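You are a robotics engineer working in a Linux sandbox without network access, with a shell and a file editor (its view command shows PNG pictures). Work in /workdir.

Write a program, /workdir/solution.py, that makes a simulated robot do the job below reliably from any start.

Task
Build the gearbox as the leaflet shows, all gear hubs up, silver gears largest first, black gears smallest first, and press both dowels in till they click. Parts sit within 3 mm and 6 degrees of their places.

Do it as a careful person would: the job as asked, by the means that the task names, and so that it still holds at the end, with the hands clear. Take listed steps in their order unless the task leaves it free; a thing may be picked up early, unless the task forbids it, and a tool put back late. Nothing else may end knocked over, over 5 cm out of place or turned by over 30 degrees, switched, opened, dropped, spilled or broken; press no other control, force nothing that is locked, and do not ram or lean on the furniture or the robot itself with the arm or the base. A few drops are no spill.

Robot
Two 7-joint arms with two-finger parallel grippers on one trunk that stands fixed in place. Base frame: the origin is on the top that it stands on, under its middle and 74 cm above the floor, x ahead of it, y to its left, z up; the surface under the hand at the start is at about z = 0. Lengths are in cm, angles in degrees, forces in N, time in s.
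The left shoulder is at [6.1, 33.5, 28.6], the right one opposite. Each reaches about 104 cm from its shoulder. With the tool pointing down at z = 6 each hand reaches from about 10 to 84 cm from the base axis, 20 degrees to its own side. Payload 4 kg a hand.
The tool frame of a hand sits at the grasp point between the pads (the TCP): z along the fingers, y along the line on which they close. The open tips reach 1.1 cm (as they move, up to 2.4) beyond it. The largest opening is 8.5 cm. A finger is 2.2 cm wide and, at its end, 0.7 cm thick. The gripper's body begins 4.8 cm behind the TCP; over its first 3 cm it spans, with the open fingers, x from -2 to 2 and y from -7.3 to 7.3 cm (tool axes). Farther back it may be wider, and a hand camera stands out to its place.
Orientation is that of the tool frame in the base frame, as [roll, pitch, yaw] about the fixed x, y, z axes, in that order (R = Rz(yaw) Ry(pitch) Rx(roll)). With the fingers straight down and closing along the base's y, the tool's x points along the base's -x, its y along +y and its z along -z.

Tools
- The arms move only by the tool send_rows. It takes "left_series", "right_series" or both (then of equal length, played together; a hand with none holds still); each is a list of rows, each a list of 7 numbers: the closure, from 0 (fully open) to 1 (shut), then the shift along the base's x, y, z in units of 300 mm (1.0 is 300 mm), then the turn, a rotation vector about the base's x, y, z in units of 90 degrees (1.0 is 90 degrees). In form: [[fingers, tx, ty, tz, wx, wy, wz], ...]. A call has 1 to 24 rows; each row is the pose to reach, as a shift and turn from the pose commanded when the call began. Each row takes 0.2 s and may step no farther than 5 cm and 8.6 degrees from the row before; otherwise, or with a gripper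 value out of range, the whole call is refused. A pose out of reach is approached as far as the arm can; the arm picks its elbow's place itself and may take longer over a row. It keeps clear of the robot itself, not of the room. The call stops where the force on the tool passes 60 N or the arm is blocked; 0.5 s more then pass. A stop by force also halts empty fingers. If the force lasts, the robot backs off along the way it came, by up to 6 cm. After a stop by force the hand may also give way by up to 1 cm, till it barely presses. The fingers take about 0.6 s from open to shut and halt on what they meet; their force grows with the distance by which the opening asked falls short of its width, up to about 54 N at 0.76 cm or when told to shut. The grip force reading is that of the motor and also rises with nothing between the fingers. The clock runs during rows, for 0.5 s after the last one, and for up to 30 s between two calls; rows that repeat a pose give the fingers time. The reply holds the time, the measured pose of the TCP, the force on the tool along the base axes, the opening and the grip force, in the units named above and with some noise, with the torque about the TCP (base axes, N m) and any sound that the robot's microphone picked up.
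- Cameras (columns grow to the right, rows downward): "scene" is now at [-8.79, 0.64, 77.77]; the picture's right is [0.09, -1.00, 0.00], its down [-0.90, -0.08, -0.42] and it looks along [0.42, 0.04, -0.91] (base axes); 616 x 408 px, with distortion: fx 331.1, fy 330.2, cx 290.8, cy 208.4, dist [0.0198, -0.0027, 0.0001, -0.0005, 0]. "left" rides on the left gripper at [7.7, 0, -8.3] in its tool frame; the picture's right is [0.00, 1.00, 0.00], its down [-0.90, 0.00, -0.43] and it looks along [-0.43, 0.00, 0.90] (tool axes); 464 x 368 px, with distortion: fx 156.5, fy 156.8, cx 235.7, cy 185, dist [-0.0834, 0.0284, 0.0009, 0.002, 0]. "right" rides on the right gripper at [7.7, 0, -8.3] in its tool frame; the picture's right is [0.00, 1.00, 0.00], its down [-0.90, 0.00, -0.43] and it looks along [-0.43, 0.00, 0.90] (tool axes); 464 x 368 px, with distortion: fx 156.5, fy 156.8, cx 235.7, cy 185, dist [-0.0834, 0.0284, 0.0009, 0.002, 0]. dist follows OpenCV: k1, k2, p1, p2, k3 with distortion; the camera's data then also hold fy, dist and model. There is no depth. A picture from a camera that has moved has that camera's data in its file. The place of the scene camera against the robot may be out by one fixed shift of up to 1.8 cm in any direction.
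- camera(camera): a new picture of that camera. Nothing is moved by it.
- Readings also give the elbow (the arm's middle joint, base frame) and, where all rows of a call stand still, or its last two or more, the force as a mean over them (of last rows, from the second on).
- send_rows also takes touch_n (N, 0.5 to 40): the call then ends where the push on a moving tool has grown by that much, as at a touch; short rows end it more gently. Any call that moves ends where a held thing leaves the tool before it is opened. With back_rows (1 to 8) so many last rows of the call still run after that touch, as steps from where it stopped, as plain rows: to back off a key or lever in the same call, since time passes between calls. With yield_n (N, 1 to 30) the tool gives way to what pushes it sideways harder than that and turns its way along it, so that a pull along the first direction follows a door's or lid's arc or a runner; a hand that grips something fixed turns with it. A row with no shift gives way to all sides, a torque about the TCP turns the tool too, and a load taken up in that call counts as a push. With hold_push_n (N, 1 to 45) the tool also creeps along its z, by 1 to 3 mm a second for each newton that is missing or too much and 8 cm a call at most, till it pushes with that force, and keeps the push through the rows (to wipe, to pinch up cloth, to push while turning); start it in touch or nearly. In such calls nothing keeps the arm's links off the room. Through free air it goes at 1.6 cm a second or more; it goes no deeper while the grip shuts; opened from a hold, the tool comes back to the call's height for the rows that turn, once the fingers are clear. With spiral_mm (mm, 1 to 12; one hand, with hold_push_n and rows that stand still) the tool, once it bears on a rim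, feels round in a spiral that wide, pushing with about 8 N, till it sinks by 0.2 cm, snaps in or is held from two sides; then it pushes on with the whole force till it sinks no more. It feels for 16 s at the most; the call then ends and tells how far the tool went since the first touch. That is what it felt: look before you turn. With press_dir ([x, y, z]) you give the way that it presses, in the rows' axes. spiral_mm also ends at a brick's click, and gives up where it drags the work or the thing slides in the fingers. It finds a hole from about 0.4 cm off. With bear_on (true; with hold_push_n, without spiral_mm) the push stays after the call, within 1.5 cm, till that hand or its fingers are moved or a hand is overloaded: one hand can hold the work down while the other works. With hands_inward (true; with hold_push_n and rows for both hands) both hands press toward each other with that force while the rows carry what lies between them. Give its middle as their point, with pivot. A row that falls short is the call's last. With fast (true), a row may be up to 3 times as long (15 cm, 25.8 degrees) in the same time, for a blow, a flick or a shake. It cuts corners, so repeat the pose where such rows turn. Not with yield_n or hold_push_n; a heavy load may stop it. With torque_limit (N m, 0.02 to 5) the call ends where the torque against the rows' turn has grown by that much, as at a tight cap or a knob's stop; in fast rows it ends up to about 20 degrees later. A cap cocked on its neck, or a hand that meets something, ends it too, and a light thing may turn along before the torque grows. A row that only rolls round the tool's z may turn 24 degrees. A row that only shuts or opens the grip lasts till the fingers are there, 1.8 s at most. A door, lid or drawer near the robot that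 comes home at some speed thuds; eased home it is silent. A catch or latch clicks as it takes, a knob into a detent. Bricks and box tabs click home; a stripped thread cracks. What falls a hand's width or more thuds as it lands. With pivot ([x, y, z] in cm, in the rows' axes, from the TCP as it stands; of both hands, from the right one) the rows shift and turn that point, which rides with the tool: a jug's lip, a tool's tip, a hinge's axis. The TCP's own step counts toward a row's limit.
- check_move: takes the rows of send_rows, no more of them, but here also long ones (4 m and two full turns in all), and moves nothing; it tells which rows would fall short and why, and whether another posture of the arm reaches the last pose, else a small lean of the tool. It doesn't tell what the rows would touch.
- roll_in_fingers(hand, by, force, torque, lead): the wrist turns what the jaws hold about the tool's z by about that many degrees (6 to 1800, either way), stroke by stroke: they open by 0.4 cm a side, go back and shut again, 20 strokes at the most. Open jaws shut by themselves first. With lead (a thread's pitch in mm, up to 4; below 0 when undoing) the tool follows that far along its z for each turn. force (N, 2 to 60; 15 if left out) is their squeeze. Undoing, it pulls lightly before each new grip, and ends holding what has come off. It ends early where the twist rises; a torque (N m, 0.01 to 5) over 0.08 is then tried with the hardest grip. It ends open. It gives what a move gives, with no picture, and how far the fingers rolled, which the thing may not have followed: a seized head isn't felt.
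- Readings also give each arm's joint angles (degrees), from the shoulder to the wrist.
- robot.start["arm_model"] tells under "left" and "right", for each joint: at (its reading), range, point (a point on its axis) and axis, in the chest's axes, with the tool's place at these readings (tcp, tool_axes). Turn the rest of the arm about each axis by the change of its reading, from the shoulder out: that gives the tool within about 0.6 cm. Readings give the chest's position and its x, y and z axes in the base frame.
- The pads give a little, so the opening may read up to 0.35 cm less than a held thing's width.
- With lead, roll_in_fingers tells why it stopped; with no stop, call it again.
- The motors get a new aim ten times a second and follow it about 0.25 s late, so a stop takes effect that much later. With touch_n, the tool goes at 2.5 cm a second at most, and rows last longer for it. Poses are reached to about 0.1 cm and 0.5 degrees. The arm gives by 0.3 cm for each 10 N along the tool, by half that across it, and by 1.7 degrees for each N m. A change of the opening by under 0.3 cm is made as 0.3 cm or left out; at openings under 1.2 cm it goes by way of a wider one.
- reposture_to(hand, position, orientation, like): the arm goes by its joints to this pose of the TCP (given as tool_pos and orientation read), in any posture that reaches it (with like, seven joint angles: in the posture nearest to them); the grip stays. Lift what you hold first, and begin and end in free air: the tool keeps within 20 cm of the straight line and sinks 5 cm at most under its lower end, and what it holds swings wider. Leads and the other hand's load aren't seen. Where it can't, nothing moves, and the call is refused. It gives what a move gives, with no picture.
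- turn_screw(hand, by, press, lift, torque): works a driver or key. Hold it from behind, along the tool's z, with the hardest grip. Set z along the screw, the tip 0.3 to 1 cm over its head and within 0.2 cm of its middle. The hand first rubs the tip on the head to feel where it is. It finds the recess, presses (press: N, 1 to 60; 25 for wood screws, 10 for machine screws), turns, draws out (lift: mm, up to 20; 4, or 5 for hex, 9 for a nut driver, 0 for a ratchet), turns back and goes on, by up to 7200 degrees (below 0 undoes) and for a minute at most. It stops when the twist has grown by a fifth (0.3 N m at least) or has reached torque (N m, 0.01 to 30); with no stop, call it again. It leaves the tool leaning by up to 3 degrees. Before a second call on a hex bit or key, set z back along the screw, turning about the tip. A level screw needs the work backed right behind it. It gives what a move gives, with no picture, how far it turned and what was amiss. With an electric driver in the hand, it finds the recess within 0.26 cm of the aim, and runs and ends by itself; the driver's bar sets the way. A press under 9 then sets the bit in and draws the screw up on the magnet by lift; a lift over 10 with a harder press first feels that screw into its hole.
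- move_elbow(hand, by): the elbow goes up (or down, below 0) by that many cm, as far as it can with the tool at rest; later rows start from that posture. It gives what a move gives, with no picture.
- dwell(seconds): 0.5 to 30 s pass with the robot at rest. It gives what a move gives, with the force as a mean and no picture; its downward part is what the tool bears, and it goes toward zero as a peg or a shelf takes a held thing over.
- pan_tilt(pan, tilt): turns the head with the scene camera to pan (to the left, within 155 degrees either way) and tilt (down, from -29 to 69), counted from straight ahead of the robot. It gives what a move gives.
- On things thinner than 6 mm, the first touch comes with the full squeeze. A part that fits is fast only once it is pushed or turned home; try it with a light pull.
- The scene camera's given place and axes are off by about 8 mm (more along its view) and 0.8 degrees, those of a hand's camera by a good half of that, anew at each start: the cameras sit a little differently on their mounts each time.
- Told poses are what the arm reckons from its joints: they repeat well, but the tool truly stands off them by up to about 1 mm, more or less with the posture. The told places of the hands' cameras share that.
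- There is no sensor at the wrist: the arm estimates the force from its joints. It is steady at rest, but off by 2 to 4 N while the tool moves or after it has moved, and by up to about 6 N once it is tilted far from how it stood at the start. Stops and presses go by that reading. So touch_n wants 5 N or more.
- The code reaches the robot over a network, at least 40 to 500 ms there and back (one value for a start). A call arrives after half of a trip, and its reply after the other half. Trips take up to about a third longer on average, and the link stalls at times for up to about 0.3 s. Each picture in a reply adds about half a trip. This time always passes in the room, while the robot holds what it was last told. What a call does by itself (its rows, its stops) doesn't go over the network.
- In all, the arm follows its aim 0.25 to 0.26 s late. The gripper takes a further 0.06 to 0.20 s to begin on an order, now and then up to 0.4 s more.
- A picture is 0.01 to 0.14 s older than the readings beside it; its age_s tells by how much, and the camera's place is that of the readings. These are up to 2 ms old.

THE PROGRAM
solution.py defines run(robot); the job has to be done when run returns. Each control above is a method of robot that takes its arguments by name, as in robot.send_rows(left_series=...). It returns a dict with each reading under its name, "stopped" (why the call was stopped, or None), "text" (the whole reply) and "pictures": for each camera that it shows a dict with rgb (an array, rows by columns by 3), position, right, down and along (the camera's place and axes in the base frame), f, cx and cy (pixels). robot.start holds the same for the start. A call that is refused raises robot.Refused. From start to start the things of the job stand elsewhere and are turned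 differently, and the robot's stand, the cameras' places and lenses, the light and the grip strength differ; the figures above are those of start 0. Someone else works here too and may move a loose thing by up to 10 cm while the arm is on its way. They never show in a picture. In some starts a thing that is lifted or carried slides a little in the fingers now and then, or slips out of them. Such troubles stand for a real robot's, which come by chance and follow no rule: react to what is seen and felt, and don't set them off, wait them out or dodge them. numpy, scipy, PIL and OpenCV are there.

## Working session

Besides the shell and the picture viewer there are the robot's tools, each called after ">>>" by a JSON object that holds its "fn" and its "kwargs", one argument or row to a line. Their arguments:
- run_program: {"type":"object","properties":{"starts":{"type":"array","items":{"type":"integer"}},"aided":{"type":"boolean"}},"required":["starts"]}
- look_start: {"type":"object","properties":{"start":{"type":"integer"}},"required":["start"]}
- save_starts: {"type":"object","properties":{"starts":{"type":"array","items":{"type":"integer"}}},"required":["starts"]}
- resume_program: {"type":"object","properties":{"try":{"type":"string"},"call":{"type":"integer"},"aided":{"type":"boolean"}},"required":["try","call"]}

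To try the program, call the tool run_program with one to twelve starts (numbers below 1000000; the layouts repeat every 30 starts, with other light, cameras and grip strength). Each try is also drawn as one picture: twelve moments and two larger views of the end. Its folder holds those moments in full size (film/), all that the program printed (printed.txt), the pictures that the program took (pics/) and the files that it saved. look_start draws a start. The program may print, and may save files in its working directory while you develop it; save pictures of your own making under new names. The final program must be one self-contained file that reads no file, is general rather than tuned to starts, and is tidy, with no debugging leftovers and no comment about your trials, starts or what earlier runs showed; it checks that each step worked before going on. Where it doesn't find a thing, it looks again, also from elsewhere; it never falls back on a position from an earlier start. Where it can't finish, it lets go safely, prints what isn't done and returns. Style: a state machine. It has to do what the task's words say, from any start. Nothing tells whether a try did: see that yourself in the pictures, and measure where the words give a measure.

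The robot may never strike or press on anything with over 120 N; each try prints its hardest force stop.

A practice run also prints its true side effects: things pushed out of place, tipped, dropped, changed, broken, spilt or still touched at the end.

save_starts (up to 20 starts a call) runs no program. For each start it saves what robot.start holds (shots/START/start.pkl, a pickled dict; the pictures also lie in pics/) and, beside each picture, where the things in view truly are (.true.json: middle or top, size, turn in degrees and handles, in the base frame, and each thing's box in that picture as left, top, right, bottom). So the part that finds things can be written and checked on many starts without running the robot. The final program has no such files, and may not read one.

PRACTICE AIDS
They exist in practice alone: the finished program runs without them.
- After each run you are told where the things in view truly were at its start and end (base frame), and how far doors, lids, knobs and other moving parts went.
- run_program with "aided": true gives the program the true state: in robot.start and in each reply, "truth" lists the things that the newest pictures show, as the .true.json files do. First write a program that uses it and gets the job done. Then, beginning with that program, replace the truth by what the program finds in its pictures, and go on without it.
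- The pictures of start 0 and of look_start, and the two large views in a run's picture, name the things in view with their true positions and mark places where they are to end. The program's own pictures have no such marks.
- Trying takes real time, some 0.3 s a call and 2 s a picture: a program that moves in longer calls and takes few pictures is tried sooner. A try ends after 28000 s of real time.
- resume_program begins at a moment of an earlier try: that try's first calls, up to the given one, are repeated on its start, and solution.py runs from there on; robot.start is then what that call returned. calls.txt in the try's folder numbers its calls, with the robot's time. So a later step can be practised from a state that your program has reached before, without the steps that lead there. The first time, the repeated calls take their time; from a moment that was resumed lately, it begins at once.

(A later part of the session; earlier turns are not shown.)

```bash
cd /workdir && cat src/e_room.py
```

```text
# ---------------------------------------------------------------- the table

CELL, CORNER = 0.2, np.array([-12.0, -80.0])
GRID = lattice(CORNER[0] + CELL * np.arange(480), CORNER[1] + CELL * np.arange(800), [0]).reshape(480, 800, 3)
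TALL = 27.0
# Brightness, red over green and green over blue (as logarithms, balanced on the mat), and how much these vary.
TINTS = {"silver": ((-0.7, 0.0, 0.07), (0.45, 0.06, 0.08)), "black": ((-1.65, -0.03, 0.05), (0.55, 0.07, 0.12)),
         "brass": ((-1.1, 0.25, 0.75), (0.4, 0.12, 0.2)), "orange": ((-0.95, 0.45, 0.24), (0.35, 0.16, 0.15))}
# The side of an upright shaft mirrors the table, which shifts its tint by so much.
MIRRORING = {"silver": (-0.7, 0.05, 0.19), "black": (-0.45, -0.05, 0.05), "brass": (-0.75, -0.05, 0.28)}


def cells(points):
    index = np.round((points[..., :2] - CORNER) / CELL).astype(int)
    return np.clip(index[..., 0], 0, GRID.shape[0] - 1), np.clip(index[..., 1], 0, GRID.shape[1] - 1)


def footprint(frame, outline):
    corners = frame.to_base([(x, y, 0) for x, y, *_ in outline])
    drawn = np.round((corners[:, :2] - CORNER)[:, ::-1] / CELL * 16).astype(np.int32)
    return cv2.fillPoly(np.zeros(GRID.shape[:2], np.uint8), [drawn], 1, shift=4)


def disc(radius):
    reach = np.arange(-round(radius / CELL), round(radius / CELL) + 1) * CELL
    return (np.hypot(*np.meshgrid(reach, reach)) < radius + CELL / 2).astype(np.uint8)


def rectangle(length, width):
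    return [(x * length / 2, y * width / 2) for x, y in ((-1, -1), (1, -1), (1, 1), (-1, 1))]


def section(views, z, images=None):
    """For each cell at this height, the least that any picture shows there: of unlikeness to the mat, or of the images."""
    least = np.full(GRID.shape[:2], 9, np.float32)
    for view, image in zip(views, images or [view.oddness for view in views]):
        near = np.linalg.norm(GRID + UP * z - view.position, axis=-1) < 48
        points = GRID[near] + UP * z
        values = view.sample(image, view.project(points))
        least[near] = np.minimum(least[near], np.where(view.beside_hand(points), values, 9))
    return least


def changes(views, earlier):
    """The cells at the height of the case over which something has come since the earlier pictures."""
    pairs = [(view, old) for view in views for old in earlier
             if np.linalg.norm(view.position - old.position) < 0.3 and np.abs(view.axes - old.axes).max() < 0.01]
    images = []
    for view, old in pairs:
        new, before = (np.log(each.colour + 0.05) for each in (view, old))
        beyond = np.maximum(new - cv2.dilate(before, np.ones((3, 3))), cv2.erode(before, np.ones((3, 3))) - new)
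        images.append(cv2.dilate(cv2.blur(beyond.max(2), (3, 3)), np.ones((5, 5))))
    return np.any([section([view for view, _ in pairs], z, images) > 0.08 for z in (3.5, 4.5, 5.5, 6.5)], 0)


def find_rack(views):
    """The wooden rack's frame, or None."""
    solid = cv2.resize((section(views, RACK_SIZE[2]) > 0.4).astype(np.float32), None, fx=0.5, fy=0.5,
                       interpolation=cv2.INTER_AREA)
    around = lattice(*[np.arange(-32, 33) * 2 * CELL] * 2, [0]).reshape(65, 65, 3)
    best = (0.6, None)
    for yaw in range(0, 180, 2):
        outside = (np.abs(around @ rot_z(yaw))[..., :2] - np.array(RACK_SIZE[:2]) / 2).max(-1)
        inner, outer = (-1.2 < outside) & (outside < 0), (0 < outside) & (outside < 1.2)
        match = cv2.matchTemplate(solid, (inner / inner.sum() - outer / outer.sum()).astype(np.float32), cv2.TM_CCORR)
        _, score, _, (column, row) = cv2.minMaxLoc(match)
        if score > best[0]:
            best = score, Frame(GRID[2 * (row + 32), 2 * (column + 32)] + (CELL / 2, CELL / 2, 0), yaw)
    return best[1]


def face_points(part, eye):
    """Points on the part at which the eye sees its own colour."""
    kind = part.kind
    if kind.form == "shaft" or kind.form == "dowel" and abs(part.axis[2]) < 0.8:
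        return np.array([part.at(height) for height in np.linspace(0.2, 0.95, 12) * kind.length])
    radii = (0.48,) if kind.is_rod else (0.95, max(kind.radius - 0.5, 1.1))
    face = np.concatenate([circle(radius, kind.discs[0][1] * ((eye - part.middle) @ part.axis > 0)) for radius in radii])
    return part.foot + face @ np.array([*part.across(UP), part.axis])


def tone(part, view, shifts=np.zeros(3)):
    """The logarithm of the colour that a picture shows at the part's place, or at each of some shifted places."""
    points = face_points(part, view.position - shifts.reshape(-1, 3).mean(0)) + shifts[..., None, :]
    return np.log(np.median(view.sample(view.colour, view.project(points)), -2) + 0.02)


def off_tone(part, tones):
    """How far tones are from that of the part's kind; 0 where they may well be that."""
    due, spread = TINTS[part.kind.colour]
    off = tones @ np.array([(1 / 3, 1, 0), (1 / 3, -1, 1), (1 / 3, 0, -1)]) - due
    if part.kind.form == "shaft":
        off -= np.array(MIRRORING[part.kind.colour]) * part.axis[2] ** 2
    return np.linalg.norm(np.maximum(np.abs(off) - spread, 0) / (0.6, 0.15, 0.15), axis=-1)


def off_colour(part, views):
    return float(off_tone(part, np.median([tone(part, view) for view in views], 0)))


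def mat_showing(part, views):
    """The share of the part's place at which some picture shows the bare mat."""
    points = face_points(part, part.middle + 50 * UP)
    return float(np.any([(view.sample(view.oddness, view.project(points)) < 0.27) & ~view.behind_hand(points)
                         for view in views], 0).mean())


def freedoms_of(part, by, propped=False):
    """The ways in which a part at rest may be off its guessed place; one that is propped up may also be aslant."""
    on_end, angle = abs(part.axis[2]) > 0.97, 40 / part.kind.length + 2
    if propped:
        return on_table(by / 2) + [slide(UP, 0.4)] + [swivel(axis, min(angle, 15)) for axis in part.across(UP)]
    return on_table(by) + ([] if on_end else [swivel(UP, angle)])


def nearest_views(views, part, floor, count):
    """The nearest of the pictures that show all of a part, and of those first the ones with nothing in front of it."""
    points = np.array([part.at(share * part.kind.length) for share in (0.1, 0.5, 0.9)])
    showing = [view for view in views if view.beside_hand(points).all()]
    return sorted(showing, key=lambda view: np.linalg.norm(view.position - part.middle)
                  + 15 * floor.hides(points, view.position).sum())[:count]


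def attitudes(kind, aslant):
    """The axes that a part can have when it rests level, or when it leans on something."""
    step = min(math.degrees(0.4 / max(kind.length / 2, kind.radius)), 15) * (1 + aslant)
    tilts = np.arange(step, 180 - step / 2, step) if aslant else [0, 180] + [90 - kind.lying_slope] * kind.is_rod
    axes = [(rot_z(yaw) @ rot_y(tilt))[:, 2] for tilt in tilts
            for yaw in np.linspace(0, 360, 1 + round(360 / step * math.sin(math.radians(tilt))), endpoint=False)]
    return [axis for axis in axes if not kind.is_even or axis @ (0, 1e-3, 1) >= 0]


def oddity(part):
    """A cost for an attitude in which a part is seldom found."""
    return 0.15 * (part.kind.form == "dowel" or part.kind.length > 8) * part.axis[2] ** 2


class Room:
    """What stands where on the table, as a survey has shown it and as the work has changed it since."""

    def __init__(self, views, case, fitted):
        self.views, self.case, self.fitted = views, case, fitted
        self.rack = find_rack(views)
        low, middle, self.high = ((section(views, z) > 0.27).astype(np.uint8) for z in (1.0, 1.9, 8.0))
        self.solid = low | middle
        self.built = self.fixed = self.known_heights()
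        self.loose = []

    def known_heights(self):
        """The heights of the case, the rack and the robot's own stand."""
        case, rim = self.case, footprint(self.case, RIM)
        layers = [(footprint(case, PLATE), PLATE_Z), (rim, SEAT_Z), (cv2.morphologyEx(rim, cv2.MORPH_GRADIENT, disc(0.25)), RIM_Z),
                  (rim & (np.abs(case.to_local(GRID)[..., 1] - 7.2) < 0.3), RIM_Z)]
        layers += [(footprint(case, circle(0.68) + (*middle, 0)), z) for places, z in ((BOLTS, 1.4), (LUGS, RIM_Z))
                   for middle in places]
        layers += [(footprint(case, circle(1.04) + (*PLACES[name], 0)), BOSS_Z) for name in ("near boss", "far boss")]
        layers += [(footprint(Frame(np.array([6.0, y, 0]), 0), circle(4.8)), TALL) for y in (-33, 33)]
        layers.append((footprint(Frame(np.array([-3.0, 0, 0]), 0), rectangle(14, 7)), TALL))
        if self.rack:
            layers.append((footprint(self.rack, rectangle(*RACK_SIZE[:2])), RACK_SIZE[2]))
        heights = np.max([mask * z for mask, z in layers], 0).astype(np.float32)
        for hole in self.holes():
            heights[footprint(Frame(hole, 0), circle(0.9)) > 0] = hole[2]
        return heights

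    def holes(self):
        """The bottoms of the rack's holes."""
        return [self.rack.to_base((x, 0, 0.7)) for x in (-8, -3, 3, 8) if self.rack]

    def unexplained(self, margin=0.4):
        """The cells that are neither mat, case, rack nor a known part: of bulky things, of tall ones near them, and all."""
        known = self.heights(floor=self.built).bare
        rest = self.solid & ~cv2.dilate(((known > 0) & (known < TALL)).astype(np.uint8), disc(margin))
        bulky = cv2.morphologyEx(rest, cv2.MORPH_OPEN, np.ones((25, 25), np.uint8))
        tall = cv2.morphologyEx(rest & self.high, cv2.MORPH_OPEN, disc(1.2)) & cv2.dilate(bulky, disc(7))
        return cv2.dilate(bulky, disc(0.4)), cv2.dilate(tall, disc(1.0)), cv2.morphologyEx(rest, cv2.MORPH_OPEN, np.ones((2, 2), np.uint8))

    def map_bulk(self):
        """Adds the bulky things to the fixed heights; beyond the case, the leaflet leans back and the rest is tall."""
        bulky, local = np.any(self.unexplained()[:2], 0), self.case.to_local(GRID)
        beyond = bulky & (local[..., 0] > 10) & (np.abs(local[..., 1]) < 58)
        leaflet = beyond & beyond[GRID[:, 0, 0] < self.case.origin[0] + 30].any(0) & (np.abs(local[..., 1] - 4) < 32)
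        heights = np.where(beyond, TALL, 4.0 * bulky)
        heights[leaflet] = np.minimum(1.8 * CELL * np.cumsum(leaflet, 0), TALL)[leaflet]
        self.fixed = np.maximum(heights, self.built).astype(np.float32)

    def ring_guesses(self, kinds):
        """For each round thing on the mat, the ways in which a kind could be lying there and how ill its size fits."""
        bulky, _, rest = self.unexplained()
        rest = cv2.morphologyEx(rest & ~bulky, cv2.MORPH_CLOSE, disc(0.2))
        for outline in cv2.findContours(rest, cv2.RETR_EXTERNAL, cv2.CHAIN_APPROX_SIMPLE)[0]:
            cv2.fillPoly(rest, [outline], 1)
        while True:
            _, radius, _, (column, row) = cv2.minMaxLoc(cv2.distanceTransform(rest, cv2.DIST_L2, 0) * CELL)
            if radius < 1.15:
                return
            cv2.circle(rest, (column, row), round((radius + 0.35) / CELL), 0, -1)
            yield [(standing(kind, GRID[row, column]), 0.3 * max(abs(radius - 0.1 - kind.radius) - 0.1, 0))
                   for kind in kinds if abs(kind.radius - radius) < 0.8]

    def rod_guesses(self, kinds):
        """The same for the other small things on the mat, and for the rack's holes."""
        bulky, tall, rest = self.unexplained()
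        count, labels = cv2.connectedComponents(cv2.morphologyEx(rest & ~bulky & ~tall, cv2.MORPH_CLOSE, disc(0.2)))
        for points in (GRID[labels == label] for label in range(1, count)):
            if len(points) * CELL ** 2 < 0.4:
                continue
            along = np.linalg.svd(points - points.mean(0), full_matrices=False)[2][0]
            reach = (points - points.mean(0)) @ along
            middle, length = points.mean(0) + along * (reach.min() + reach.max()) / 2, np.ptp(reach)
            turns = {"shaft": (0, 180), "dowel": (0, 30, 60, 90, 120, 150)}
            yield ([(lying(kind, middle, heading(along) + by), 0.02 * abs(kind.length - length))
                    for kind in kinds if abs(kind.length - length) < 2.2 for by in turns[kind.form]]
                   + [(standing(kind, middle), 0.06 * (kind.form == "dowel") + 0.2 * (kind.length > 8)) for kind in kinds if length < 3.2])
        for hole in self.holes():
            yield [(standing(kind, hole), 0.0) for kind in kinds if kind.form == "shaft"]

    def judge(self, guess, floor, propped=False):
        """The guess fitted to the pictures, and how badly it matches them."""
        views = nearest_views(self.views, guess, floor, 5)
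        if not views:
            return guess, math.inf
        part, score = fit(guess, views[:3], freedoms_of(guess, 0.8, propped), floor.hides)
        if propped:
            part, score = fit(part, views[:4], freedoms_of(part, 0.8, propped), floor.hides)
        views = nearest_views(self.views, part, floor, 5) or views
        score *= min(sum(not floor.hides(part.middle, view.position) for view in views) / 2.3, 1)
        return part, 0.22 * off_colour(part, views[:3]) + 0.4 * mat_showing(part, views) + 0.6 * floor.sunk(part) - score

    def assign(self, kinds, guessing, distrusted):
        """Decides which of the things seen is which part."""
        things, floor = [], self.heights(floor=self.built)
        for guesses in guessing({replace(kind, place="") for kind in kinds}):
            best = {}
            for guess, misfit in guesses:
                part, cost = self.judge(guess, floor)
                cost += any(other.kind.name == part.kind.name and apart(other.middle, part.middle) < 1 for other in distrusted)
                if cost + misfit < best.get(part.kind.name, (None, 0.0))[1]:
                    best[part.kind.name] = part, cost + misfit
            things += [best] * bool(best)
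        likeliest = [min(thing.values(), key=lambda option: option[1]) for thing in things]
        things = [thing for thing, (part, cost) in zip(things, likeliest) if not any(
            less < cost and apart(part.middle, rival.middle) < rival.kind.radius + 0.3 for rival, less in likeliest)]
        costs = np.array([[thing.get(kind.name, (None, 0.0))[1] for thing in things] + [0.0] for kind in kinds])
        self.loose += [replace(things[j][kinds[i].name][0], kind=kinds[i])
                       for i, j in zip(*linear_sum_assignment(costs)) if costs[i, j] < -0.2]

    def find_parts(self, kinds, distrusted=()):
        for rods, guessing in ((False, self.ring_guesses), (True, self.rod_guesses)):
            if group := [kind for kind in kinds if kind.is_rod == rods]:
                self.assign(group, guessing, distrusted)
        self.map_bulk()

    def doubts(self, kind, floor, earlier):
        """For each cell, how unlikely it is to hide a part that does not show as a thing by itself."""
        bulky, tall, rest = self.unexplained(margin=0.2)
        odd = cv2.morphologyEx(rest & ~bulky & ~tall, cv2.MORPH_OPEN, np.ones((2, 2), np.uint8))
        places = [(cv2.dilate(odd, disc(max(kind.length / 3, kind.radius))), 0.0), (self.built == np.float32(PLATE_Z), 0.0),
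                  (tall & ~bulky, 0.1), ((floor.bare > 0) & (floor.bare < 3), 0.15)]
        if earlier:
            changed = cv2.dilate((changes(self.views, earlier) & (self.built > 3)).astype(np.uint8), disc(kind.radius - 0.4))
            places += [(changed & (floor.bare == self.built), 0.0), (changed, 0.1)]
        doubts = np.min([np.where(mask, doubt, math.inf) for mask, doubt in places], 0)
        doubts[(cv2.erode(self.solid, disc(0.2)) == 0) | (np.abs(GRID[..., :2] - (30, 0)) > (36, 64)).any(-1)] = math.inf
        return doubts

    def scan(self, kind, aslant, floor, doubts, highest):
        """The part laid in every way on whatever is at the likely cells, with how ill it matches the pictures there."""
        every = 1 if kind.form == "dowel" and not aslant else 2
        spots = GRID[::every, ::every][doubts[::every, ::every] < math.inf]
        patches = np.floor(spots / 7) @ (100, 1, 0)
        for here in (spots[patches == patch] for patch in np.unique(patches)):
            views = [view for view in self.views if view.beside_hand(here.mean(0) + UP * 2)]
            views = sorted(views, key=lambda view: np.linalg.norm(view.position - here.mean(0)))[:10]
            for axis in attitudes(kind, aslant):
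                shape = Part(kind, -axis * kind.length / 2, axis)
                skin = shape.skin(0.6) * (0.8, 0.8, 1)
                under = cells(here[:, None] + skin)
                middles = here + UP * (floor.bare[under] - skin[:, 2]).max(1, keepdims=True)
                middles = middles[(self.solid[under].mean(1) > 0.6) & (middles[:, 2] + skin[:, 2].min() < highest)
                                  & (np.ptp(floor.bare[under], axis=1) >= 0.3 * aslant)]
                total, count = np.zeros((2, len(middles)))
                for view in views:
                    showing = (count < 3) & view.beside_hand(middles) & ~floor.hides(middles - UP * 0.3, view.position)
                    if showing.any():
                        lines, is_edge = shape.pattern(view.position - middles[showing].mean(0))
                        total[showing] += (pattern_match(view, lines[:, 1::2] + middles[showing, None, None], is_edge, 0.5 + every / 2)
                                           - 0.22 * off_tone(shape, tone(shape, view, middles[showing])))
                        count += showing
                costs = doubts[cells(middles)] + oddity(shape) - total / (count + 0.3)
                yield from ((costs[i], shape.moved(middles[i])) for i in np.argsort(costs)[:8])

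    def suspects(self, kind, earlier=()):
        """Where a part may be that rests on or against something else; with earlier pictures, also in the case."""
        floor = self.heights(floor=self.built)
        doubts = self.doubts(kind, floor, earlier)
        for aslant in (False, True):
            guesses, judged = [], []
            for _, guess in sorted(self.scan(kind, aslant, floor, doubts, 15 if earlier else 3), key=lambda option: option[0]):
                if len(guesses) < 20 and all(np.linalg.norm(guess.middle - other.middle) > 0.6 for other in guesses):
                    guesses.append(guess)
                    part, cost = self.judge(guess, floor, floor.props(guess))
                    judged.append((cost + doubts[cells(guess.middle)] + oddity(guess), part))
            judged.sort(key=lambda option: option[0])
            distinct = [part for i, (cost, part) in enumerate(judged)
                        if cost < -0.15 and all(apart(part.middle, better.middle) > 1.5 for _, better in judged[:i])]
            yield from distinct[:3]

    def verify(self, guess, views):
        """Takes a suspected part into the room if close pictures bear it out."""
        self.views = self.views + views
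        floor = self.heights(floor=self.built)
        ways = [guess] + [guess.flipped()] * (guess.kind.form == "gear")
        judged = [(*self.judge(way, floor, propped), propped * (0.04 if floor.props(guess) else 0.15))
                  for way in ways for propped in (False, True)]
        part, cost, _ = min(judged, key=lambda option: option[1] + option[2])
        if cost < -0.25:
            self.loose.append(right_way_up(part, views))
            self.map_bulk()
        return cost < -0.25

    def part(self, kind):
        return next((part for part in self.loose if part.kind == kind), None)

    def uppermost(self, part):
        """The part itself, or the one that lies on it."""
        return next((other for other in self.loose if other.middle[2] > part.middle[2] + 0.7 and other.skin()[:, 2].min() > 0.5
                     and apart(other.middle, part.middle) < part.kind.radius + 0.3), part)

    def confirm(self, part, view):
        """The part's exact place in a close picture, or None where it is not there."""
        floor = self.heights(without=[part.kind], floor=self.built)
        if floor.hides(part.middle, view.position) or view.behind_hand(part.middle):
            return part
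        near, far = (fit(part, [view], freedoms_of(part, by), floor.hides) for by in (0.35, 1.0))
        seen, score = far if far[1] > near[1] + 0.04 else near
        if score - 0.1 * off_colour(seen, [view]) - 0.1 * mat_showing(seen, [view]) > 0.15:
            return right_way_up(seen, [view], margin=0.05)

    def free_spots(self):
        """Places all over the table with the most room around them."""
        room = cv2.distanceTransform((self.heights().bare == 0).astype(np.uint8), cv2.DIST_L2, 5) * CELL
        places, spots = lattice(range(18, 50, 2), range(-48, 49, 2), [0]), []
        for place in places[np.argsort(-np.minimum(room[cells(places)], 9) + 0.02 * np.abs(places[:, 1]))]:
            if len(spots) < 18 and (len(spots) < 8 or room[cells(place)] > 4.5) and all(apart(place, spot) > 5 for spot in spots):
                spots.append(place)
        return spots

    def seat(self, kind, case=None):
        """The part in its place in the case."""
        return Part(kind, (case or self.case).to_base((*PLACES[kind.place], kind.seated)), UP)

    def heights(self, without=(), also=np.zeros((0, 3)), floor=None):
        """The heights of all things but the kinds named, and of some more points."""
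        heights = (self.fixed if floor is None else floor).copy()
        np.maximum.at(heights, cells(also), also[:, 2])
        for part in self.loose + [self.seat(kind) for kind in self.fitted]:
            if part.kind not in without:
                skin = part.skin(0.18)
                np.maximum.at(heights, cells(skin), skin[:, 2])
        return Heights(heights)


class Heights:
    """How high things stand at each place, and so whether a hand is clear of them."""
    MARGINS = (0.2, 0.4, 0.8, 1.6)

    def __init__(self, heights):
        self.bare = heights
        self.grown = [cv2.dilate(heights, disc(margin)) for margin in self.MARGINS]

    def gaps(self, points, level):
        """How far each point could go straight down and still keep that level's margin."""
        below = self.grown[level][cells(points)]
        return points[..., 2] - below - (below > 0) * self.MARGINS[level] * 0.4

    def headroom(self, points, level=0):
        return float(self.gaps(points, level).min())

    def hides(self, points, eye):
        """Which points something stands in front of."""
        ray = points[..., None, :] + unit(eye - points)[..., None, :] * np.arange(0.6, 9, 0.4)[:, None]
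        return (self.bare[cells(ray)] > ray[..., 2]).any(-1)

    def props(self, part):
        """Whether a part is aslant, or what it rests on is uneven."""
        skin = part.skin(0.4)
        under = self.bare[cells(skin)]
        return 0.15 < abs(part.axis[2]) < 0.99 or np.ptp(np.where(under < skin[:, 2].max(), under, under.min())) > 0.3

    def sunk(self, part):
        """The share of a part that would be inside other things."""
        skin = part.skin(0.4)
        return float((self.bare[cells(skin)] > skin[:, 2] + 0.3).mean())

    def tightness(self, points):
        """0 with ample room, more the closer the points come to anything, and infinite where they touch."""
        crowded = [(self.gaps(points, level) < 0).sum() for level in range(4)]
        return math.inf if crowded[0] else float(np.sqrt(crowded[1:]) @ (0.6, 0.2, 0.05))
```

```bash
cd /workdir && cat src/f_plan.py; cat rec.py
```

```text
# ---------------------------------------------------------------- planning

YAWS = range(0, 360, 15)
LEANS = (0, 12, -12, 24, -24, 34, -34)
ROLLS = (0, 10, -10, 20, -20, 30, -30)


@dataclass
class Grip:
    """A way for an arm to hold a part: the part in the tool's axes, its width, and the opening for coming at it."""
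    arm: Arm
    held: Part
    width: float
    opening: float

    @property
    def lean(self):
        """The lean of the hand at which the part stands upright."""
        return heading((-self.held.axis[2], -self.held.axis[0]))

    @property
    def endwise(self):
        return abs(self.held.axis[1]) > 0.5

    @property
    def hand(self):
        """Points on the hand with the fingers open and with them shut on the part."""
        return np.concatenate([hand_points(self.opening), hand_points(round(self.width, 1))])

    @property
    def laden(self):
        """Points on the shut hand and on the part in it."""
        return np.concatenate([hand_points(round(self.width, 1)), self.held.skin(0.7)])

    @property
    def part(self):
        return self.held.in_base(self.arm.pose)

    def pose(self, part, axes):
        """The hand's pose with these axes that brings what it holds to the given part's place."""
        return part.middle - axes @ self.held.middle, axes

    def hover(self, part, axes):
        """The pose from which the hand comes down on the part."""
        pose = self.pose(part, axes)
        return raised(pose, 1.6 + part.skin()[:, 2].max() - placed(self.hand, pose)[:, 2].min())


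def pinches(part, cramped=False):
    """Where the fingertips can close on a part: the point, the width there, the yaws, leans and rolls that suit, and a cost."""
    kind, up = part.kind, part.axis * np.sign(part.axis[2] + 1e-6)
    yaws = YAWS if abs(part.axis[2]) > 0.97 else (heading(part.axis), heading(-part.axis))
    leans, rolls = (LEANS + (40, -40, 46, -46), ROLLS) if cramped else (LEANS, (0,))
    if not kind.is_rod:
        yield part.at(0.5) - up * 0.38, 2 * kind.radius, (yaws, leans, [0]), 0.0
        if kind.form == "gear" and part.axis[2] > 0.9:
            yield part.at(1.08), 2 * kind.discs[1][0], (yaws, [0], [0]), 4.0
    elif abs(part.axis[2]) > 0.7:
        top = part.middle + up * kind.length / 2
        yield top - up * (1.6 if kind.form == "shaft" else 0.9), 2 * kind.discs[-1][0], (yaws, leans, [0]), 0.0
    elif kind.form == "shaft":
        for share in (0.45, 0.6, 0.3)[:1 + 2 * cramped]:
            yield (part.at(max(kind.discs[1][1] + 1.45, share * kind.length)) - UP * 0.7, 2 * kind.discs[2][0],
                   (yaws, leans, rolls), abs(share - 0.45) * 10)
    else:
        yield part.at(0.05) - UP * 0.48, 2 * kind.radius, (yaws, leans if cramped else [0], rolls), 0.0
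        yield part.middle - UP * 0.48, 2 * kind.radius, (yaws, leans, rolls), 0.0
        for aside, skew in lattice((0, 0.4, -0.4, 0.75, -0.75), (0, 12, -12, 24, -24)) if cramped else [(0, 0)]:
            across = rot_z(yaws[0] + 90 + skew)[:, 0]
            yield (part.middle - UP * 0.45 + aside * across, float(np.ptp(part.skin(0.2) @ np.cross(UP, across))),
                   ([heading(across)], (0, 6, -6) if aside else leans, [0]), 1.0 + 3 * abs(aside) + abs(skew) / 20)


def pinching(arm, part, point, width, axes, play, sidelong=0.0):
    """The grip that has the fingertips at the point, and comes at it with so much play."""
    return Grip(arm, part.in_tool((point - axes @ (sidelong, 0, tip_reach(width)), axes)), width, round(width + play, 1))


def grips(arm, part, heights, cramped):
    """Every way in which the arm can take the part where it is: the cost, the grip and the hand's axes."""
    on_end = abs(part.axis[2]) > 0.7
    ways = [part] + [part.flipped()] * part.kind.is_even
    play = 0.6 if cramped else 1.4 if part.kind.is_rod else 1.0
    for way in [max(ways, key=lambda way: way.axis[2])] if on_end else ways:
        for point, width, angles, cost in pinches(way, cramped):
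            for yaw, lean, roll in lattice(*angles):
                axes = facing(yaw, lean, roll)
                sidelong = 0.0 if part.kind.is_rod and on_end else float(np.interp(abs(lean), (0, 20, 34, 46), (0, 0.5, 0.5, 0.8)) * np.sign(lean))
                grip = pinching(arm, way, point + (axes[:, 2] + UP) * 0.48 * (roll != 0) * (1, 1, 0), width, axes, play, sidelong)
                pose = grip.pose(way, axes)
                effort = arm.effort(pose, raised(pose, 6)) + arm.trespass(point)
                if effort == math.inf:
                    continue
                hand = placed(grip.hand, pose)
                lift = max(0.0, 0.11 - heights.headroom(hand))
                if lift < 0.4:
                    grip.held = way.in_tool(raised(pose, lift))
                    yield cost + effort + (abs(lean) + abs(roll)) / 15 + 4 * lift + heights.tightness(hand + UP * lift), grip, axes


def seating(grip, seat, heights):
    """The best way to bring the held part to its seat: the cost, the hand's axes, and how far short it has to stop."""
    best, most = (math.inf, None, 0), {"gear": 2.0, "ring": 1.5, "bearing": 0.6}.get(seat.kind.form, 0.2)
    if grip.endwise or abs(grip.lean) > 45:
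        return best
    for yaw in YAWS:
        pose = grip.pose(seat, facing(yaw, grip.lean))
        effort = grip.arm.effort(pose, raised(pose, 16 - seat.foot[2]))
        if effort < math.inf:
            hand = placed(grip.hand, pose)
            short = max(0.0, 0.01 - heights.headroom(hand))
            cost = effort + 0.5 * short + heights.tightness(hand + UP * short)
            if short < most and cost < best[0]:
                best = cost, pose[1], short
    return best


def pressing(arm, top, gap, heights):
    """The pose in which the fingertips, this far apart, bear on a point with the most room around the hand."""
    def cost(pose):
        turning = Rotation.from_matrix(pose[1] @ arm.axes.T).magnitude()
        return arm.effort(pose, raised(pose, 6)) + heights.tightness(placed(hand_points(gap), pose)) + 0.5 * turning

    return min(((top + UP * tip_reach(gap), facing(yaw)) for yaw in YAWS), key=cost)


def settings_down(grip, spots, heights):
    """Poses that bring the held part to rest on one of the spots, first those from which it can best be taken again."""
    def retaking(pose):
        return grip.arm.effort(pose) + grip.arm.trespass(pose[0]) + heights.tightness(placed(hand_points(2.6), pose))

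    rests = (0, 90, -90) if grip.held.kind.is_rod else (0, 180)
    lean = 0 if grip.endwise else min((wrap(grip.lean - rest) for rest in rests), key=abs)
    laden, options = grip.laden, []
    bulk = np.r_[grip.hand, grip.held.skin(0.7)]
    for spot in spots:
        for axes in (facing(yaw, lean) for yaw in YAWS):
            pose = spot - axes @ grip.held.middle, axes
            pose = raised(pose, -placed(laden, pose)[:, 2].min())
            axis = axes @ grip.held.axis
            cost = grip.arm.effort(pose, raised(pose, 8)) + 0.02 * apart(spot, grip.arm.position)
            if cost < math.inf:
                ends = [axis] + [-axis] * grip.held.kind.is_even if abs(axis[2]) < 0.7 else [np.array([-1.0, 0, 0])]
                cost += min(retaking((at_height(spot - 1.5 * end, 2.7), facing(heading(end)))) for end in ends)
                options.append((cost + heights.tightness(placed(bulk, raised(pose, 0.2))), pose))
    return [pose for cost, pose in sorted(options, key=lambda option: option[0]) if cost < math.inf]


def can_hand_over(grip):
    """Whether the other hand can take the part from this grip and have it upright."""
    kind = grip.held.kind
    if kind.is_rod:
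        return not grip.endwise and abs(grip.lean - 90) < 22 and grip.held.at(kind.length)[0] < -2.1
    return kind.form == "gear" and abs(grip.lean) > 150


def meetings(grip, taker, heights):
    """Places for a handover, the best first: the cost, the giver's pose, the taker's grip and its axes."""
    giver, kind, found = grip.arm, grip.held.kind, []
    upright = standing(kind, (0, 0, 0))
    point, width, *_ = list(pinches(upright))[-1]
    taking = pinching(taker, upright, point, width, facing(0), play=2.0)
    tipped = 0 if kind.is_rod else 90
    lean = wrap(grip.lean - tipped)
    for x, y, z, aside in lattice(range(14, 43, 7), range(-24, 25, 8), (15, 19, 24), range(-60, 61, 15)):
        yaw = aside - 90 * giver.sign
        giving = np.array([x, y, z]) - facing(yaw, lean) @ grip.held.middle, facing(yaw, lean)
        cost = giver.effort(giving, backed(giving, 5))
        if cost < math.inf:
            part = grip.held.in_base(giving)
            cost += 0.15 * z + 3 * over_case(giver.case, part.middle, margin=4) + heights.tightness(placed(grip.hand, giving))
            for axes in (facing(yaw + by, tipped) for by in ((-90, 90) if kind.is_rod else (180,))):
                pose = taking.pose(part, axes)
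                total = cost + taker.effort(pose, backed(pose, 5)) + heights.tightness(placed(taking.hand, pose))
                found += [(total, giving, taking, axes)] * bool(total < math.inf)
    return sorted(found, key=lambda meeting: meeting[0])


def over_case(case, points, margin=0.5):
    local = case.to_local(points)[..., :2]
    return ((local > np.min(PLATE, 0) - margin) & (local < np.max(PLATE, 0) + margin)).all(-1)


def route(arm, start, goal, points, heights, loaded):
    """The best clear way between two poses, as its cost and its poses; a load is kept low, and beside the case."""
    best, ends = (math.inf, None), (start[0][2], goal[0][2])
    tipping = abs(start[1][2, 2] - goal[1][2, 2]) > 0.4
    for bulge, haste in lattice((0, 6, -6, 12, -12), (0, 0.3, -0.3) if tipping else (0,)):
        level_way = arm.arc(raised(start, -ends[0]), raised(goal, -ends[1]), bulge, haste, fineness=3)
        swept = np.array([placed(points, pose) for pose in level_way])
        track = np.array([position for position, _ in level_way])
        length = np.linalg.norm(np.diff(track, axis=0), axis=1) @ (1 + 8 * loaded * over_case(arm.case, track[1:]))
        for level, caution in ((3, 0.0), (1, 3.0)):
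            z = max(0.8 - heights.headroom(swept, level), min(ends) if loaded else min(max(ends), 20))
            way = [raised(pose, z) for pose in level_way[::3]]
            cost = caution + 0.15 * (max(z - ends[0], 0) + max(z - ends[1], 0)) + 0.03 * length + arm.effort(*way[1:], goal)
            if cost < best[0]:
                best = cost, way[:1] + way + way[-1:] + [goal]
    return best


# ---- development recorder
import pickle as _pk, time as _time, sys as _sys
np.set_printoptions(precision=2,suppress=True,linewidth=200)
class _Rec:
    def __init__(s,r): s.r=r; s.start=r.start; s.Refused=r.Refused; s.n=0; s.calls=0; s.last=r.start; s.truth=[]; s.job=None
    def tag(s):
        f=_sys._getframe(); names=[]
        while f:
            if isinstance(f.f_locals.get('self'),Job) and f.f_code.co_name not in('run','<listcomp>','<genexpr>'): names.append(f.f_code.co_name)
            f=f.f_back
        return '.'.join(names[::-1])
    def __getattr__(s,name):
        f=getattr(s.r,name)
        def call(**kw):
            r=f(**kw); s.calls+=1; J=s.job; kn=J.kind.name if J and J.kind else ''
            if name=='camera':
                s.n+=1; T=r.get('truth'); s.truth=(T['things'] if isinstance(T,dict) else T) or []
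                ex={}
                if J:
                    ex=dict(kind=(J.kind.name,J.kind.place) if J.kind else None,fitted=[(k.name,k.place) for k in J.fitted],held=(J.grip.held.foot,J.grip.held.axis,J.grip.width) if J.grip else None,
                        loose=[(p.kind.name,p.kind.place,p.foot,p.axis) for p in J.room.loose] if J.room else [],call=s.calls)
                    for a in J.arms:
                        if a.case: _pk.dump((a.case.origin,a.case.yaw,a.correction),open(a.side+'.cal','wb'))
                _pk.dump(dict(pictures=r['pictures'],truth=s.truth,tag=s.tag(),ex=ex,state={k:v for k,v in s.last.items() if k not in('pictures','truth')}),open('p%03d.pkl'%s.n,'wb'))
                with open('moves.txt','a') as o: print(s.calls,'PIC',s.n,s.tag(),file=o)
            elif name!='check_move':
                s.last=r
                h=kw.get('hand') or ('left' if 'left_series' in kw else 'right')
                ex=[l[:150].replace(': the force on the tool changed by as much as was asked','').split('; the commanded')[0] for l in r['text'].split('\n') if not l.startswith(('stops so','left_','right_','chest','head','time','left joints','right joints'))]
                foot=''
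                if J and J.grip and J.grip.arm.loaded and J.grip.arm.side==h:
                    foot='foot %.2f'%J.grip.held.in_base((np.array(r[h+'_tool_pos']),Rotation.from_euler('xyz',r[h+'_orientation'],degrees=True).as_matrix())).foot[2]
                with open('moves.txt','a') as o: print(s.calls,r['time'],s.tag(),'['+kn+']',h[0],name[:4],{k:v for k,v in kw.items() if k in('touch_n','hold_push_n','spiral_mm')} or '',r[h+'_tool_pos'],[round(x) for x in r[h+'_orientation']],'F',r[h+'_ft_force'],'gap',r[h+'_finger_gap'],foot,'j',[round(x) for x in r[h+'_joint angles']],ex or '',file=o)
            return r
        return call
def _note(*a):
    with open('moves.txt','a') as o: print(_R[0].calls,'NOTE',*a,file=o)
_R=[None]; _v,_c,_f=Room.verify,Room.confirm,Room.find_parts
def _verify(s,g,views):
    r=_v(s,g,views); p=s.loose[-1] if r else None; _note('verify',g.kind.name,g.middle,g.axis,'->',p and (p.middle,p.axis)); return r
def _confirm(s,p,view):
    r=_c(s,p,view); _note('confirm',p.kind.name,p.middle,'->',r and (r.middle-p.middle,r.axis)); return r
def _find(s,*a):
    _f(s,*a); _note('found',[(p.kind.name,p.middle.round(1).tolist()) for p in s.loose] if len(s.loose)<5 else len(s.loose))
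Room.verify,Room.confirm,Room.find_parts=_verify,_confirm,_find
def run(robot):
    _R[0]=R=_Rec(robot); R.job=J=Job(R)
    try: J.run()
    finally:
        for a in J.arms:
            if a.case: _pk.dump((a.case.origin,a.case.yaw,a.correction),open(a.side+'.cal','wb'))
        print('time',R.last['time'],'calls',R.calls,'pics',R.n,'cpu %.0f'%_time.process_time())
```

```bash
cd /workdir && cat src/g_job.py
```

```text
# ---------------------------------------------------------------- the job

# Stations of the left hand as x, y, z, yaw and lean; the right hand's are their mirror images.
PARK = (30, 58, 32, 215, 0)
CASE_LOOKS = [(24, 2, 30, 180, 0), (30, 12, 32, 180, 0), (20, -8, 32, 160, 0)]
TOUR = [(11, 8, 22, 100, 20), (26, 2, 22, 180, 0), (44, 12, 22, 180, 0), (48, 40, 22, 115, 0), (22, 33, 22, 180, 25),
        (30, 52, 22, 215, 0), (10, 58, 22, 260, 25)]
MOST_TRIES = 7
# How deep a part has gone in once it has found its way, and once it stays there by itself.
BITES = {"shaft": (0.4, 1.5), "gear": (0.4, 0.8), "ring": (0.4, 0.8), "bearing": (0.25, 0.35), "dowel": (0.05, 0.25)}
# The push that tight parts get when they seem to be home.
FIRM = {"bearing": 40, "dowel": 48}

State = Enum("State", "SET_UP SURVEY SEARCH CHOOSE PICK HAND_OVER SET_ASIDE INSERT PRESS RECOVER FINISH END")


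class Job:
    """The state machine: each state is a method that returns the next state."""

    def __init__(self, robot):
        self.robot = robot
        self.arms = [Arm(robot, "left"), Arm(robot, "right")]
        self.arms[0].other, self.arms[1].other = self.arms[::-1]
        self.room = None
        self.first_views = []
        self.fitted = []
        self.kind = None        # the part in work,
        self.grip = None        # how it is or will be held,
        self.axes = None        # and the hand's axes for taking it
        self.tries = Counter()
        self.bad_grips = []
        self.bad_meetings = []
        self.dropped = set()
        self.distrusted = []    # parts that were not where a survey had them

    def run(self):
        state = State.SET_UP
        while state is not State.END:
            try:
                state = getattr(self, state.name.lower())()
            except (Mishap, self.robot.Refused) as trouble:
                print(f"{state.name} {self.kind.name if self.kind else ''}: {trouble}")
                self.tries[self.kind] += 1
                if isinstance(trouble, Dropped):
                    self.dropped.add(self.kind.name)
                state = State.END if state is State.FINISH else State.RECOVER
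        undone = [f"{kind.name} ({kind.place})" for kind in KINDS if kind not in self.fitted]
        print("Not fitted: " + ", ".join(undone) if undone else "The gearbox is built.")

    # ---- moving about

    def obstacles(self, other_hand, avoiding=np.zeros((0, 3))):
        return self.room.heights(also=np.r_[avoiding, placed(hand_points(WIDEST), other_hand)])

    def travel(self, arm, goal, avoiding=np.zeros((0, 3))):
        """Moves the hand, with what it holds, to a pose by a clear way."""
        points = self.grip.laden if arm.loaded else hand_points(round(arm.gap, 1))
        way = route(arm, arm.aim, goal, points, self.obstacles(arm.other.pose, avoiding), arm.loaded)[1]
        if way is None:
            raise Mishap(f"no clear way for the {arm.side} arm")
        arm.raise_elbow()
        arm.settle(way)

    def park(self, arm):
        if np.linalg.norm(arm.position - arm.station(*PARK)[0]) > 1:
            self.travel(arm, arm.station(*PARK))

    def look_from(self, arm, pose):
        arm.follow(arm.arc(arm.aim, pose), hold=3)
        return arm.look()

    def tour(self, arm, case):
        """Pictures from above all that stands on the arm's side of the table; the arm ends parked."""
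        arm.rise_to(22)
        arm.grip(0)
        arm.raise_elbow()
        poses = [arm.station(*station) for station in TOUR]
        poses[3:3] = [(case.to_base((x - MOUNT[0], 5 + 21 * arm.sign, 22)), facing(180)) for x in (-5, 9)]
        views = [self.look_from(arm, pose) for pose in poses]
        arm.follow(arm.arc(arm.aim, arm.station(*PARK)))
        return views

    # ---- finding things

    def set_up(self):
        """Finds the case, and from its marks how each hand's camera truly sits."""
        for arm in self.arms:
            arm.shift(UP * (36 - arm.position[2]))
            arm.reposture(arm.station(*PARK))
        views = []
        for arm in self.arms:
            arm.grip(0)
            for station in CASE_LOOKS:
                high = [self.look_from(arm, arm.station(*station))]
                score, case = find_case(high[0])
                if score > 0.08:
                    break
            else:
                raise Mishap("the case is not in sight")
            close = []
            for z, yaw in ((22, 180), (13, 195), (12, 90), (13, 20), (22, 90)):
                axes = facing(yaw * arm.sign)
                (high if z > 20 else close).append(self.look_from(arm, (case.to_base((0, 3, z)) - 4 * axes[:, 0], axes)))
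            around = self.tour(arm, case)
            case, correction, _ = calibrate(high, case, np.zeros(6))
            for _ in range(2):
                case, correction, miss = calibrate(high + close + around, case, correction)
            if miss > 0.5:
                raise Mishap(f"the {arm.side} camera's pictures of the case do not agree")
            arm.case, arm.correction = case, correction
            views += high + close + around
        self.first_views = views
        self.map_room(views)
        return State.SEARCH

    def survey(self):
        arms = sorted(self.arms, key=lambda arm: -np.linalg.norm(arm.position - arm.station(*PARK)[0]))
        self.park(arms[1])
        self.map_room([view for arm in arms for view in self.tour(arm, arm.case)])
        return State.SEARCH

    def map_room(self, views):
        left, right = (arm.case for arm in self.arms)
        self.room = Room(views, Frame((left.origin + right.origin) / 2, (left.yaw + right.yaw) / 2), self.fitted)
        self.room.find_parts([kind for kind in KINDS if kind not in self.fitted], self.distrusted)

    def search(self):
        """Goes to look closely at a part that has given trouble, and wherever one that the survey has missed may be."""
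        if part := self.room.part(self.kind):
            self.room.loose.remove(part)
            self.room.verify(part, self.look_around(part))
        for kind in KINDS:
            if kind not in self.fitted and not self.room.part(kind):
                for guess in self.room.suspects(kind, self.first_views * (kind.name in self.dropped)):
                    if self.room.verify(guess, self.look_around(guess)):
                        break
        return State.CHOOSE

    def look_around(self, part):
        """Close pictures of a part from up to three sides."""
        heights, others = self.room.heights(also=part.skin()), self.room.heights()
        options = {arm: [] for arm in self.arms}
        for arm in self.arms:
            for yaw in YAWS:
                pose = part.middle + UP * (3 + part.kind.radius + part.kind.length / 2), facing(yaw)
                pose = raised(pose, max(0.0, 1 - heights.headroom(placed(hand_points(0), pose), level=2)))
                eye = placed(MOUNT, pose)
                cost = arm.effort(pose) + 0.2 * pose[0][2] + 5 * others.hides(part.middle, eye)
                options[arm] += [(cost + arm.trespass(pose[0]), yaw, pose)] * bool(cost < math.inf)
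        arm = min(self.arms, key=lambda arm: sum(sorted([cost for cost, *_ in options[arm]] + [20] * 12)[:12]))
        chosen = {}
        for _, yaw, pose in sorted(options[arm], key=lambda option: option[0]):
            if len(chosen) < 3 and all(abs(wrap(yaw - other)) > 70 for other in chosen):
                chosen[yaw] = pose
        self.park(arm.other)
        arm.grip(0)
        views = []
        for pose in sorted(chosen.values(), key=lambda pose: arm.polar(pose)[3]):
            with suppress(Mishap):
                self.travel(arm, pose, avoiding=part.skin())
                views.append(arm.look())
        return views

    # ---- the states of one part

    def due(self):
        """What is left of the leaflet's first unfinished step."""
        return next((left for step in STEPS if (left := [kind for kind in step if kind not in self.fitted])), [])

    def after(self, grip, heights):
        """What has to follow once the part is held so, and the cost of that."""
        if grip.held.kind not in self.due():
            return 0.0, State.SET_ASIDE
        cost = seating(grip, self.room.seat(grip.held.kind), heights)[0]
        return min([(cost, State.INSERT), (6.0 if can_hand_over(grip) else math.inf, State.HAND_OVER), (25.0, State.SET_ASIDE)],
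                   key=lambda option: option[0])

    def best_grip(self, part, cramped):
        """The grip and the hand's axes for taking a part at the least cost, counting what follows; or None."""
        heights, later, options = self.room.heights(without=[part.kind]), {}, []
        for cost, grip, axes in (option for arm in self.arms for option in grips(arm, part, heights, cramped)):
            key = grip.arm, grip.endwise or round(grip.lean / 4), grip.width, can_hand_over(grip)
            if key not in later:
                later[key] = self.after(grip, heights)[0]
            failures = sum(arm is grip.arm and kind == part.kind and axes[:, 1] @ bad[:, 1] > 0.9
                           for arm, kind, bad in self.bad_grips)
            options.append((cost + later[key] + 5 * failures, grip, axes))
        heights = self.room.heights()
        for _, grip, axes in sorted(options, key=lambda option: option[0]):
            if route(grip.arm, grip.arm.station(*PARK), grip.hover(part, axes), hand_points(grip.opening), heights, False)[1]:
                return grip, axes

    def choose(self):
        """Takes up a part that is due, or first whatever lies on it."""
        if not self.due():
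            return State.FINISH
        for self.kind in sorted(self.due(), key=lambda kind: kind != self.kind):
            part = self.room.part(self.kind)
            for cramped in (False, True) if part else ():
                if plan := self.best_grip(self.room.uppermost(part), cramped):
                    self.grip, self.axes = plan
                    self.kind = self.grip.held.kind
                    return State.PICK
        raise Mishap("no finger room at it" if part else "it is not in sight")

    def pick(self):
        grip, arm, part = self.grip, self.grip.arm, self.room.part(self.kind)
        self.bad_grips.append((arm, self.kind, self.axes))
        self.park(arm.other)
        arm.grip(grip.opening)
        self.travel(arm, grip.hover(part, self.axes))
        seen = self.room.confirm(part, arm.look())
        if seen is None:
            self.distrusted.append(part)
            raise Mishap("it is not where it was seen")
        if seen.axis @ part.axis < 0:
            self.room.loose[self.room.loose.index(part)] = seen
            self.tries[self.kind] += 1
            return State.CHOOSE
        axes = rot_z(wrap(heading(seen.axis) - heading(part.axis)) * (abs(part.axis[2]) < 0.97)) @ self.axes
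        arm.go(raised(grip.hover(seen, axes), -0.5))
        if arm.feel(grip.pose(seen, axes)[0], touch=8):
            raise Mishap("the fingers met something on the way down")
        self.take_hold(grip)
        self.bad_grips.pop()
        self.room.loose.remove(part)
        return self.after(grip, self.room.heights())[1]

    def take_hold(self, grip):
        """Shuts the fingers and checks by their opening that they have the part."""
        grip.arm.grip(0)
        gap = grip.arm.gap
        if abs(gap + 0.08 - grip.width) > 0.33 + 0.3 * grip.endwise:
            grip.arm.grip(max(grip.opening, gap + 1))
            raise Mishap(f"the fingers closed to {gap:.2f} cm, not to {grip.width:.2f}")
        grip.arm.loaded = True

    def has_slid(self):
        """Whether the part sits elsewhere in the fingers than where it was taken."""
        arm, part = self.grip.arm, self.grip.part
        return arm.gap < self.grip.width - 0.5 or out_of_place(part, arm.look())

    def has_ways(self, giving, taking, pose):
        """Whether both hands can come to a handover at these poses, and go on from there."""
        giver, taker = self.grip.arm, taking.arm
        return (route(giver, backed(giving, 6), giver.station(*PARK), hand_points(round(self.grip.opening + 0.8, 1)),
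                      self.obstacles(raised(pose, 0.5)), False)[1]
                and route(taker, taker.aim, backed(pose, 10), hand_points(taking.opening), self.obstacles(giving), False)[1]
                and route(giver, giver.aim, giving, self.grip.laden, self.obstacles(taker.pose), True)[1]
                and self.resting_pose(taking, pose))

    def resting_pose(self, grip, start):
        """The best pose for putting the held part down that can be reached from the start, or None."""
        heights = self.obstacles(grip.arm.other.station(*PARK))
        for pose in settings_down(grip, self.room.free_spots(), heights)[:40]:
            if route(grip.arm, start, raised(pose, 2), grip.laden, heights, True)[1]:
                return pose

    def hand_over(self):
        """Stands a lying rod on end, or turns a gear over, by passing it to the other hand."""
        giver, taker, heights = self.grip.arm, self.grip.arm.other, self.room.heights()
        untried = [meeting for meeting in meetings(self.grip, taker, heights)
                   if all(apart(meeting[1][0], failed) > 6 for failed in self.bad_meetings)]
        for _, giving, taking, axes in untried[:300]:
            if self.has_ways(giving, taking, taking.pose(self.grip.held.in_base(giving), axes)):
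                break
        else:
            return State.SET_ASIDE
        taker.grip(taking.opening)
        self.travel(giver, giving)
        if self.has_slid():
            return State.SET_ASIDE
        part = self.grip.part
        pose = taking.pose(part.moved(taker.case.to_base(giver.case.to_local(part.middle)) - part.middle), axes)
        self.bad_meetings.append(giving[0])
        self.travel(taker, backed(pose, 10))
        try:
            giver.go(giver.aim)
            taker.go(backed(pose, 2.5))
            if taker.feel(pose[0], touch=8):
                raise Mishap("the hands met")
            self.take_hold(taking)
        except Mishap:
            taker.go(backed(pose, 10))
            self.park(taker)
            raise
        self.bad_meetings.pop()
        giver.grip(self.grip.opening + 0.8)
        self.grip = taking
        giver.go(backed(giving, 6.5))
        self.park(giver)
        return State.SET_ASIDE

    def set_aside(self):
        """Brings the part down on a free place. An upright shaft is gauged there; all else is let go and taken anew."""
        grip, arm, kind = self.grip, self.grip.arm, self.kind
        self.tries[kind] += 0.5
        self.park(arm.other)
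        pose = self.resting_pose(grip, arm.aim)
        if pose is None:
            raise Mishap("there is no place to put it down")
        self.travel(arm, raised(pose, 2))
        touched = arm.feel_down(pose[0][2] - 1.5, touch=8)
        if touched and kind.form == "shaft" and grip.part.axis[2] > 0.9:
            grip.held = gauge(grip.part, arm.look()).in_tool(arm.pose)
            if self.tries[kind] < MOST_TRIES and self.after(grip, self.room.heights())[1] is State.INSERT:
                return State.INSERT
            yaw = heading(-arm.axes[:, 0])
            arm.go(grip.pose(standing(kind, grip.part.foot), facing(yaw, grip.lean)), hold=3)
        self.room.loose.append(at_rest(grip.part))
        arm.grip(grip.opening)
        arm.rise_to(grip.hover(grip.part, arm.axes)[0][2])
        return State.CHOOSE if self.tries[kind] < MOST_TRIES else State.FINISH

    def gate(self, above, heights):
        """The pose beside the case from which the held part is best brought in over its seat."""
        arm, laden, options = self.grip.arm, self.grip.laden, []
        for side in (-11.5, 11.5):
            beside = above[0] + rot_z(arm.case.yaw)[:, 0] * (side - PLACES[self.kind.place][0]), above[1]
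            cost, way = route(arm, beside, above, laden, heights, True)
            if way:
                options.append((cost + route(arm, arm.aim, way[0], laden, heights, True)[0], way[0]))
        return min(options, key=lambda option: option[0], default=(0, above))[1]

    def insert(self):
        """Lowers the part onto its shaft or into its bore, and lets go once it has taken."""
        grip, arm, kind = self.grip, self.grip.arm, self.kind
        seat, heights = self.room.seat(kind, arm.case), self.room.heights()
        _, axes, short = seating(grip, seat, heights)
        seated = grip.pose(seat, axes)
        entering, home = raised(seated, kind.entry - kind.seated), seated[0][2] + (short or -0.5)
        self.travel(arm, self.gate(raised(entering, 1.4), heights))
        if self.tries[kind] < MOST_TRIES - 2 and self.has_slid():
            return State.SET_ASIDE
        self.travel(arm, raised(entering, 1.4))

        def depth():
            return entering[0][2] - arm.position[2]

        bite, hold = BITES[kind.form]
        try:
            touched = arm.feel_down(home, touch=8)
            if -0.3 < depth() < bite:
                arm.feel_round()
            if depth() > bite and arm.position[2] > seated[0][2] + short + 0.2:
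                touched = arm.feel_down(home, touch=22)
        except Dropped:
            if depth() < -0.4:
                raise
            return State.PRESS
        there = touched and abs(arm.position[2] - seated[0][2]) < 0.25
        if not there and (depth() < hold or kind.form == "shaft"):
            reached = depth()
            arm.rise_to(entering[0][2] + 1.4)
            raise Mishap(f"it goes in by {reached:.2f} cm only")
        if not there or kind.form in ("bearing", "dowel"):
            return State.PRESS
        arm.grip(grip.opening)
        arm.rise_to(entering[0][2] + 3)
        self.fitted.append(kind)
        return State.CHOOSE

    def press(self):
        """Lets go, pushes the part home with the fingertips, and feels that it is there."""
        arm, kind = self.grip.arm, self.kind
        gap = 0.0 if kind.is_rod else 1.6
        around = self.room.heights(without=[shaft for shaft in STEPS[0] if shaft.place == kind.place])
        home = pressing(arm, self.room.seat(kind, arm.case).at(kind.length), gap, around)
        rise = kind.entry - kind.seated
        arm.grip(self.grip.opening)
        arm.rise_to(max(home[0][2] + rise + 1.6, arm.position[2] + 2))
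        arm.grip(gap)
        self.travel(arm, raised(home, rise + 1.5))

        def proud():
            return arm.position[2] - home[0][2]

        clicked = False
        if arm.feel_down(home[0][2] - 0.5, touch=8) and proud() < rise - 0.1:
            while not clicked and proud() > -0.4 and arm.force[2] < (FIRM.get(kind.form, -9) if proud() < 0.2 else 50):
                arm.shift(at_height(0.012 * arm.force, -0.35 if arm.force[2] < 20 else -0.18), hold=2)
                clicked = kind.form == "dowel" and "snap" in arm.text
        standing_out = proud()
        arm.rise_to(home[0][2] + rise + 1.5)
        if abs(standing_out) > 0.3:
            raise Mishap(f"it is felt {standing_out:.2f} cm above its place")
        self.fitted.append(kind)
        return State.CHOOSE

    # ---- trouble and the end

    def recover(self):
        if any(arm.loaded for arm in self.arms):
            return State.SET_ASIDE if self.tries[self.kind] < MOST_TRIES + 2 else State.FINISH
        if self.grip and self.grip.arm.gap < self.grip.opening - 0.3:
            self.grip.arm.grip(self.grip.opening)
        if self.tries[self.kind] >= MOST_TRIES:
            return State.FINISH
        return State.SURVEY if self.room else State.SET_UP

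    def finish(self):
        for arm in self.arms:
            if arm.loaded:
                arm.feel_down(0, touch=8)
                arm.grip(self.grip.opening)
        for arm in self.arms if self.room else []:
            self.park(arm)
        return State.END


def run(robot):
    Job(robot).run()
```

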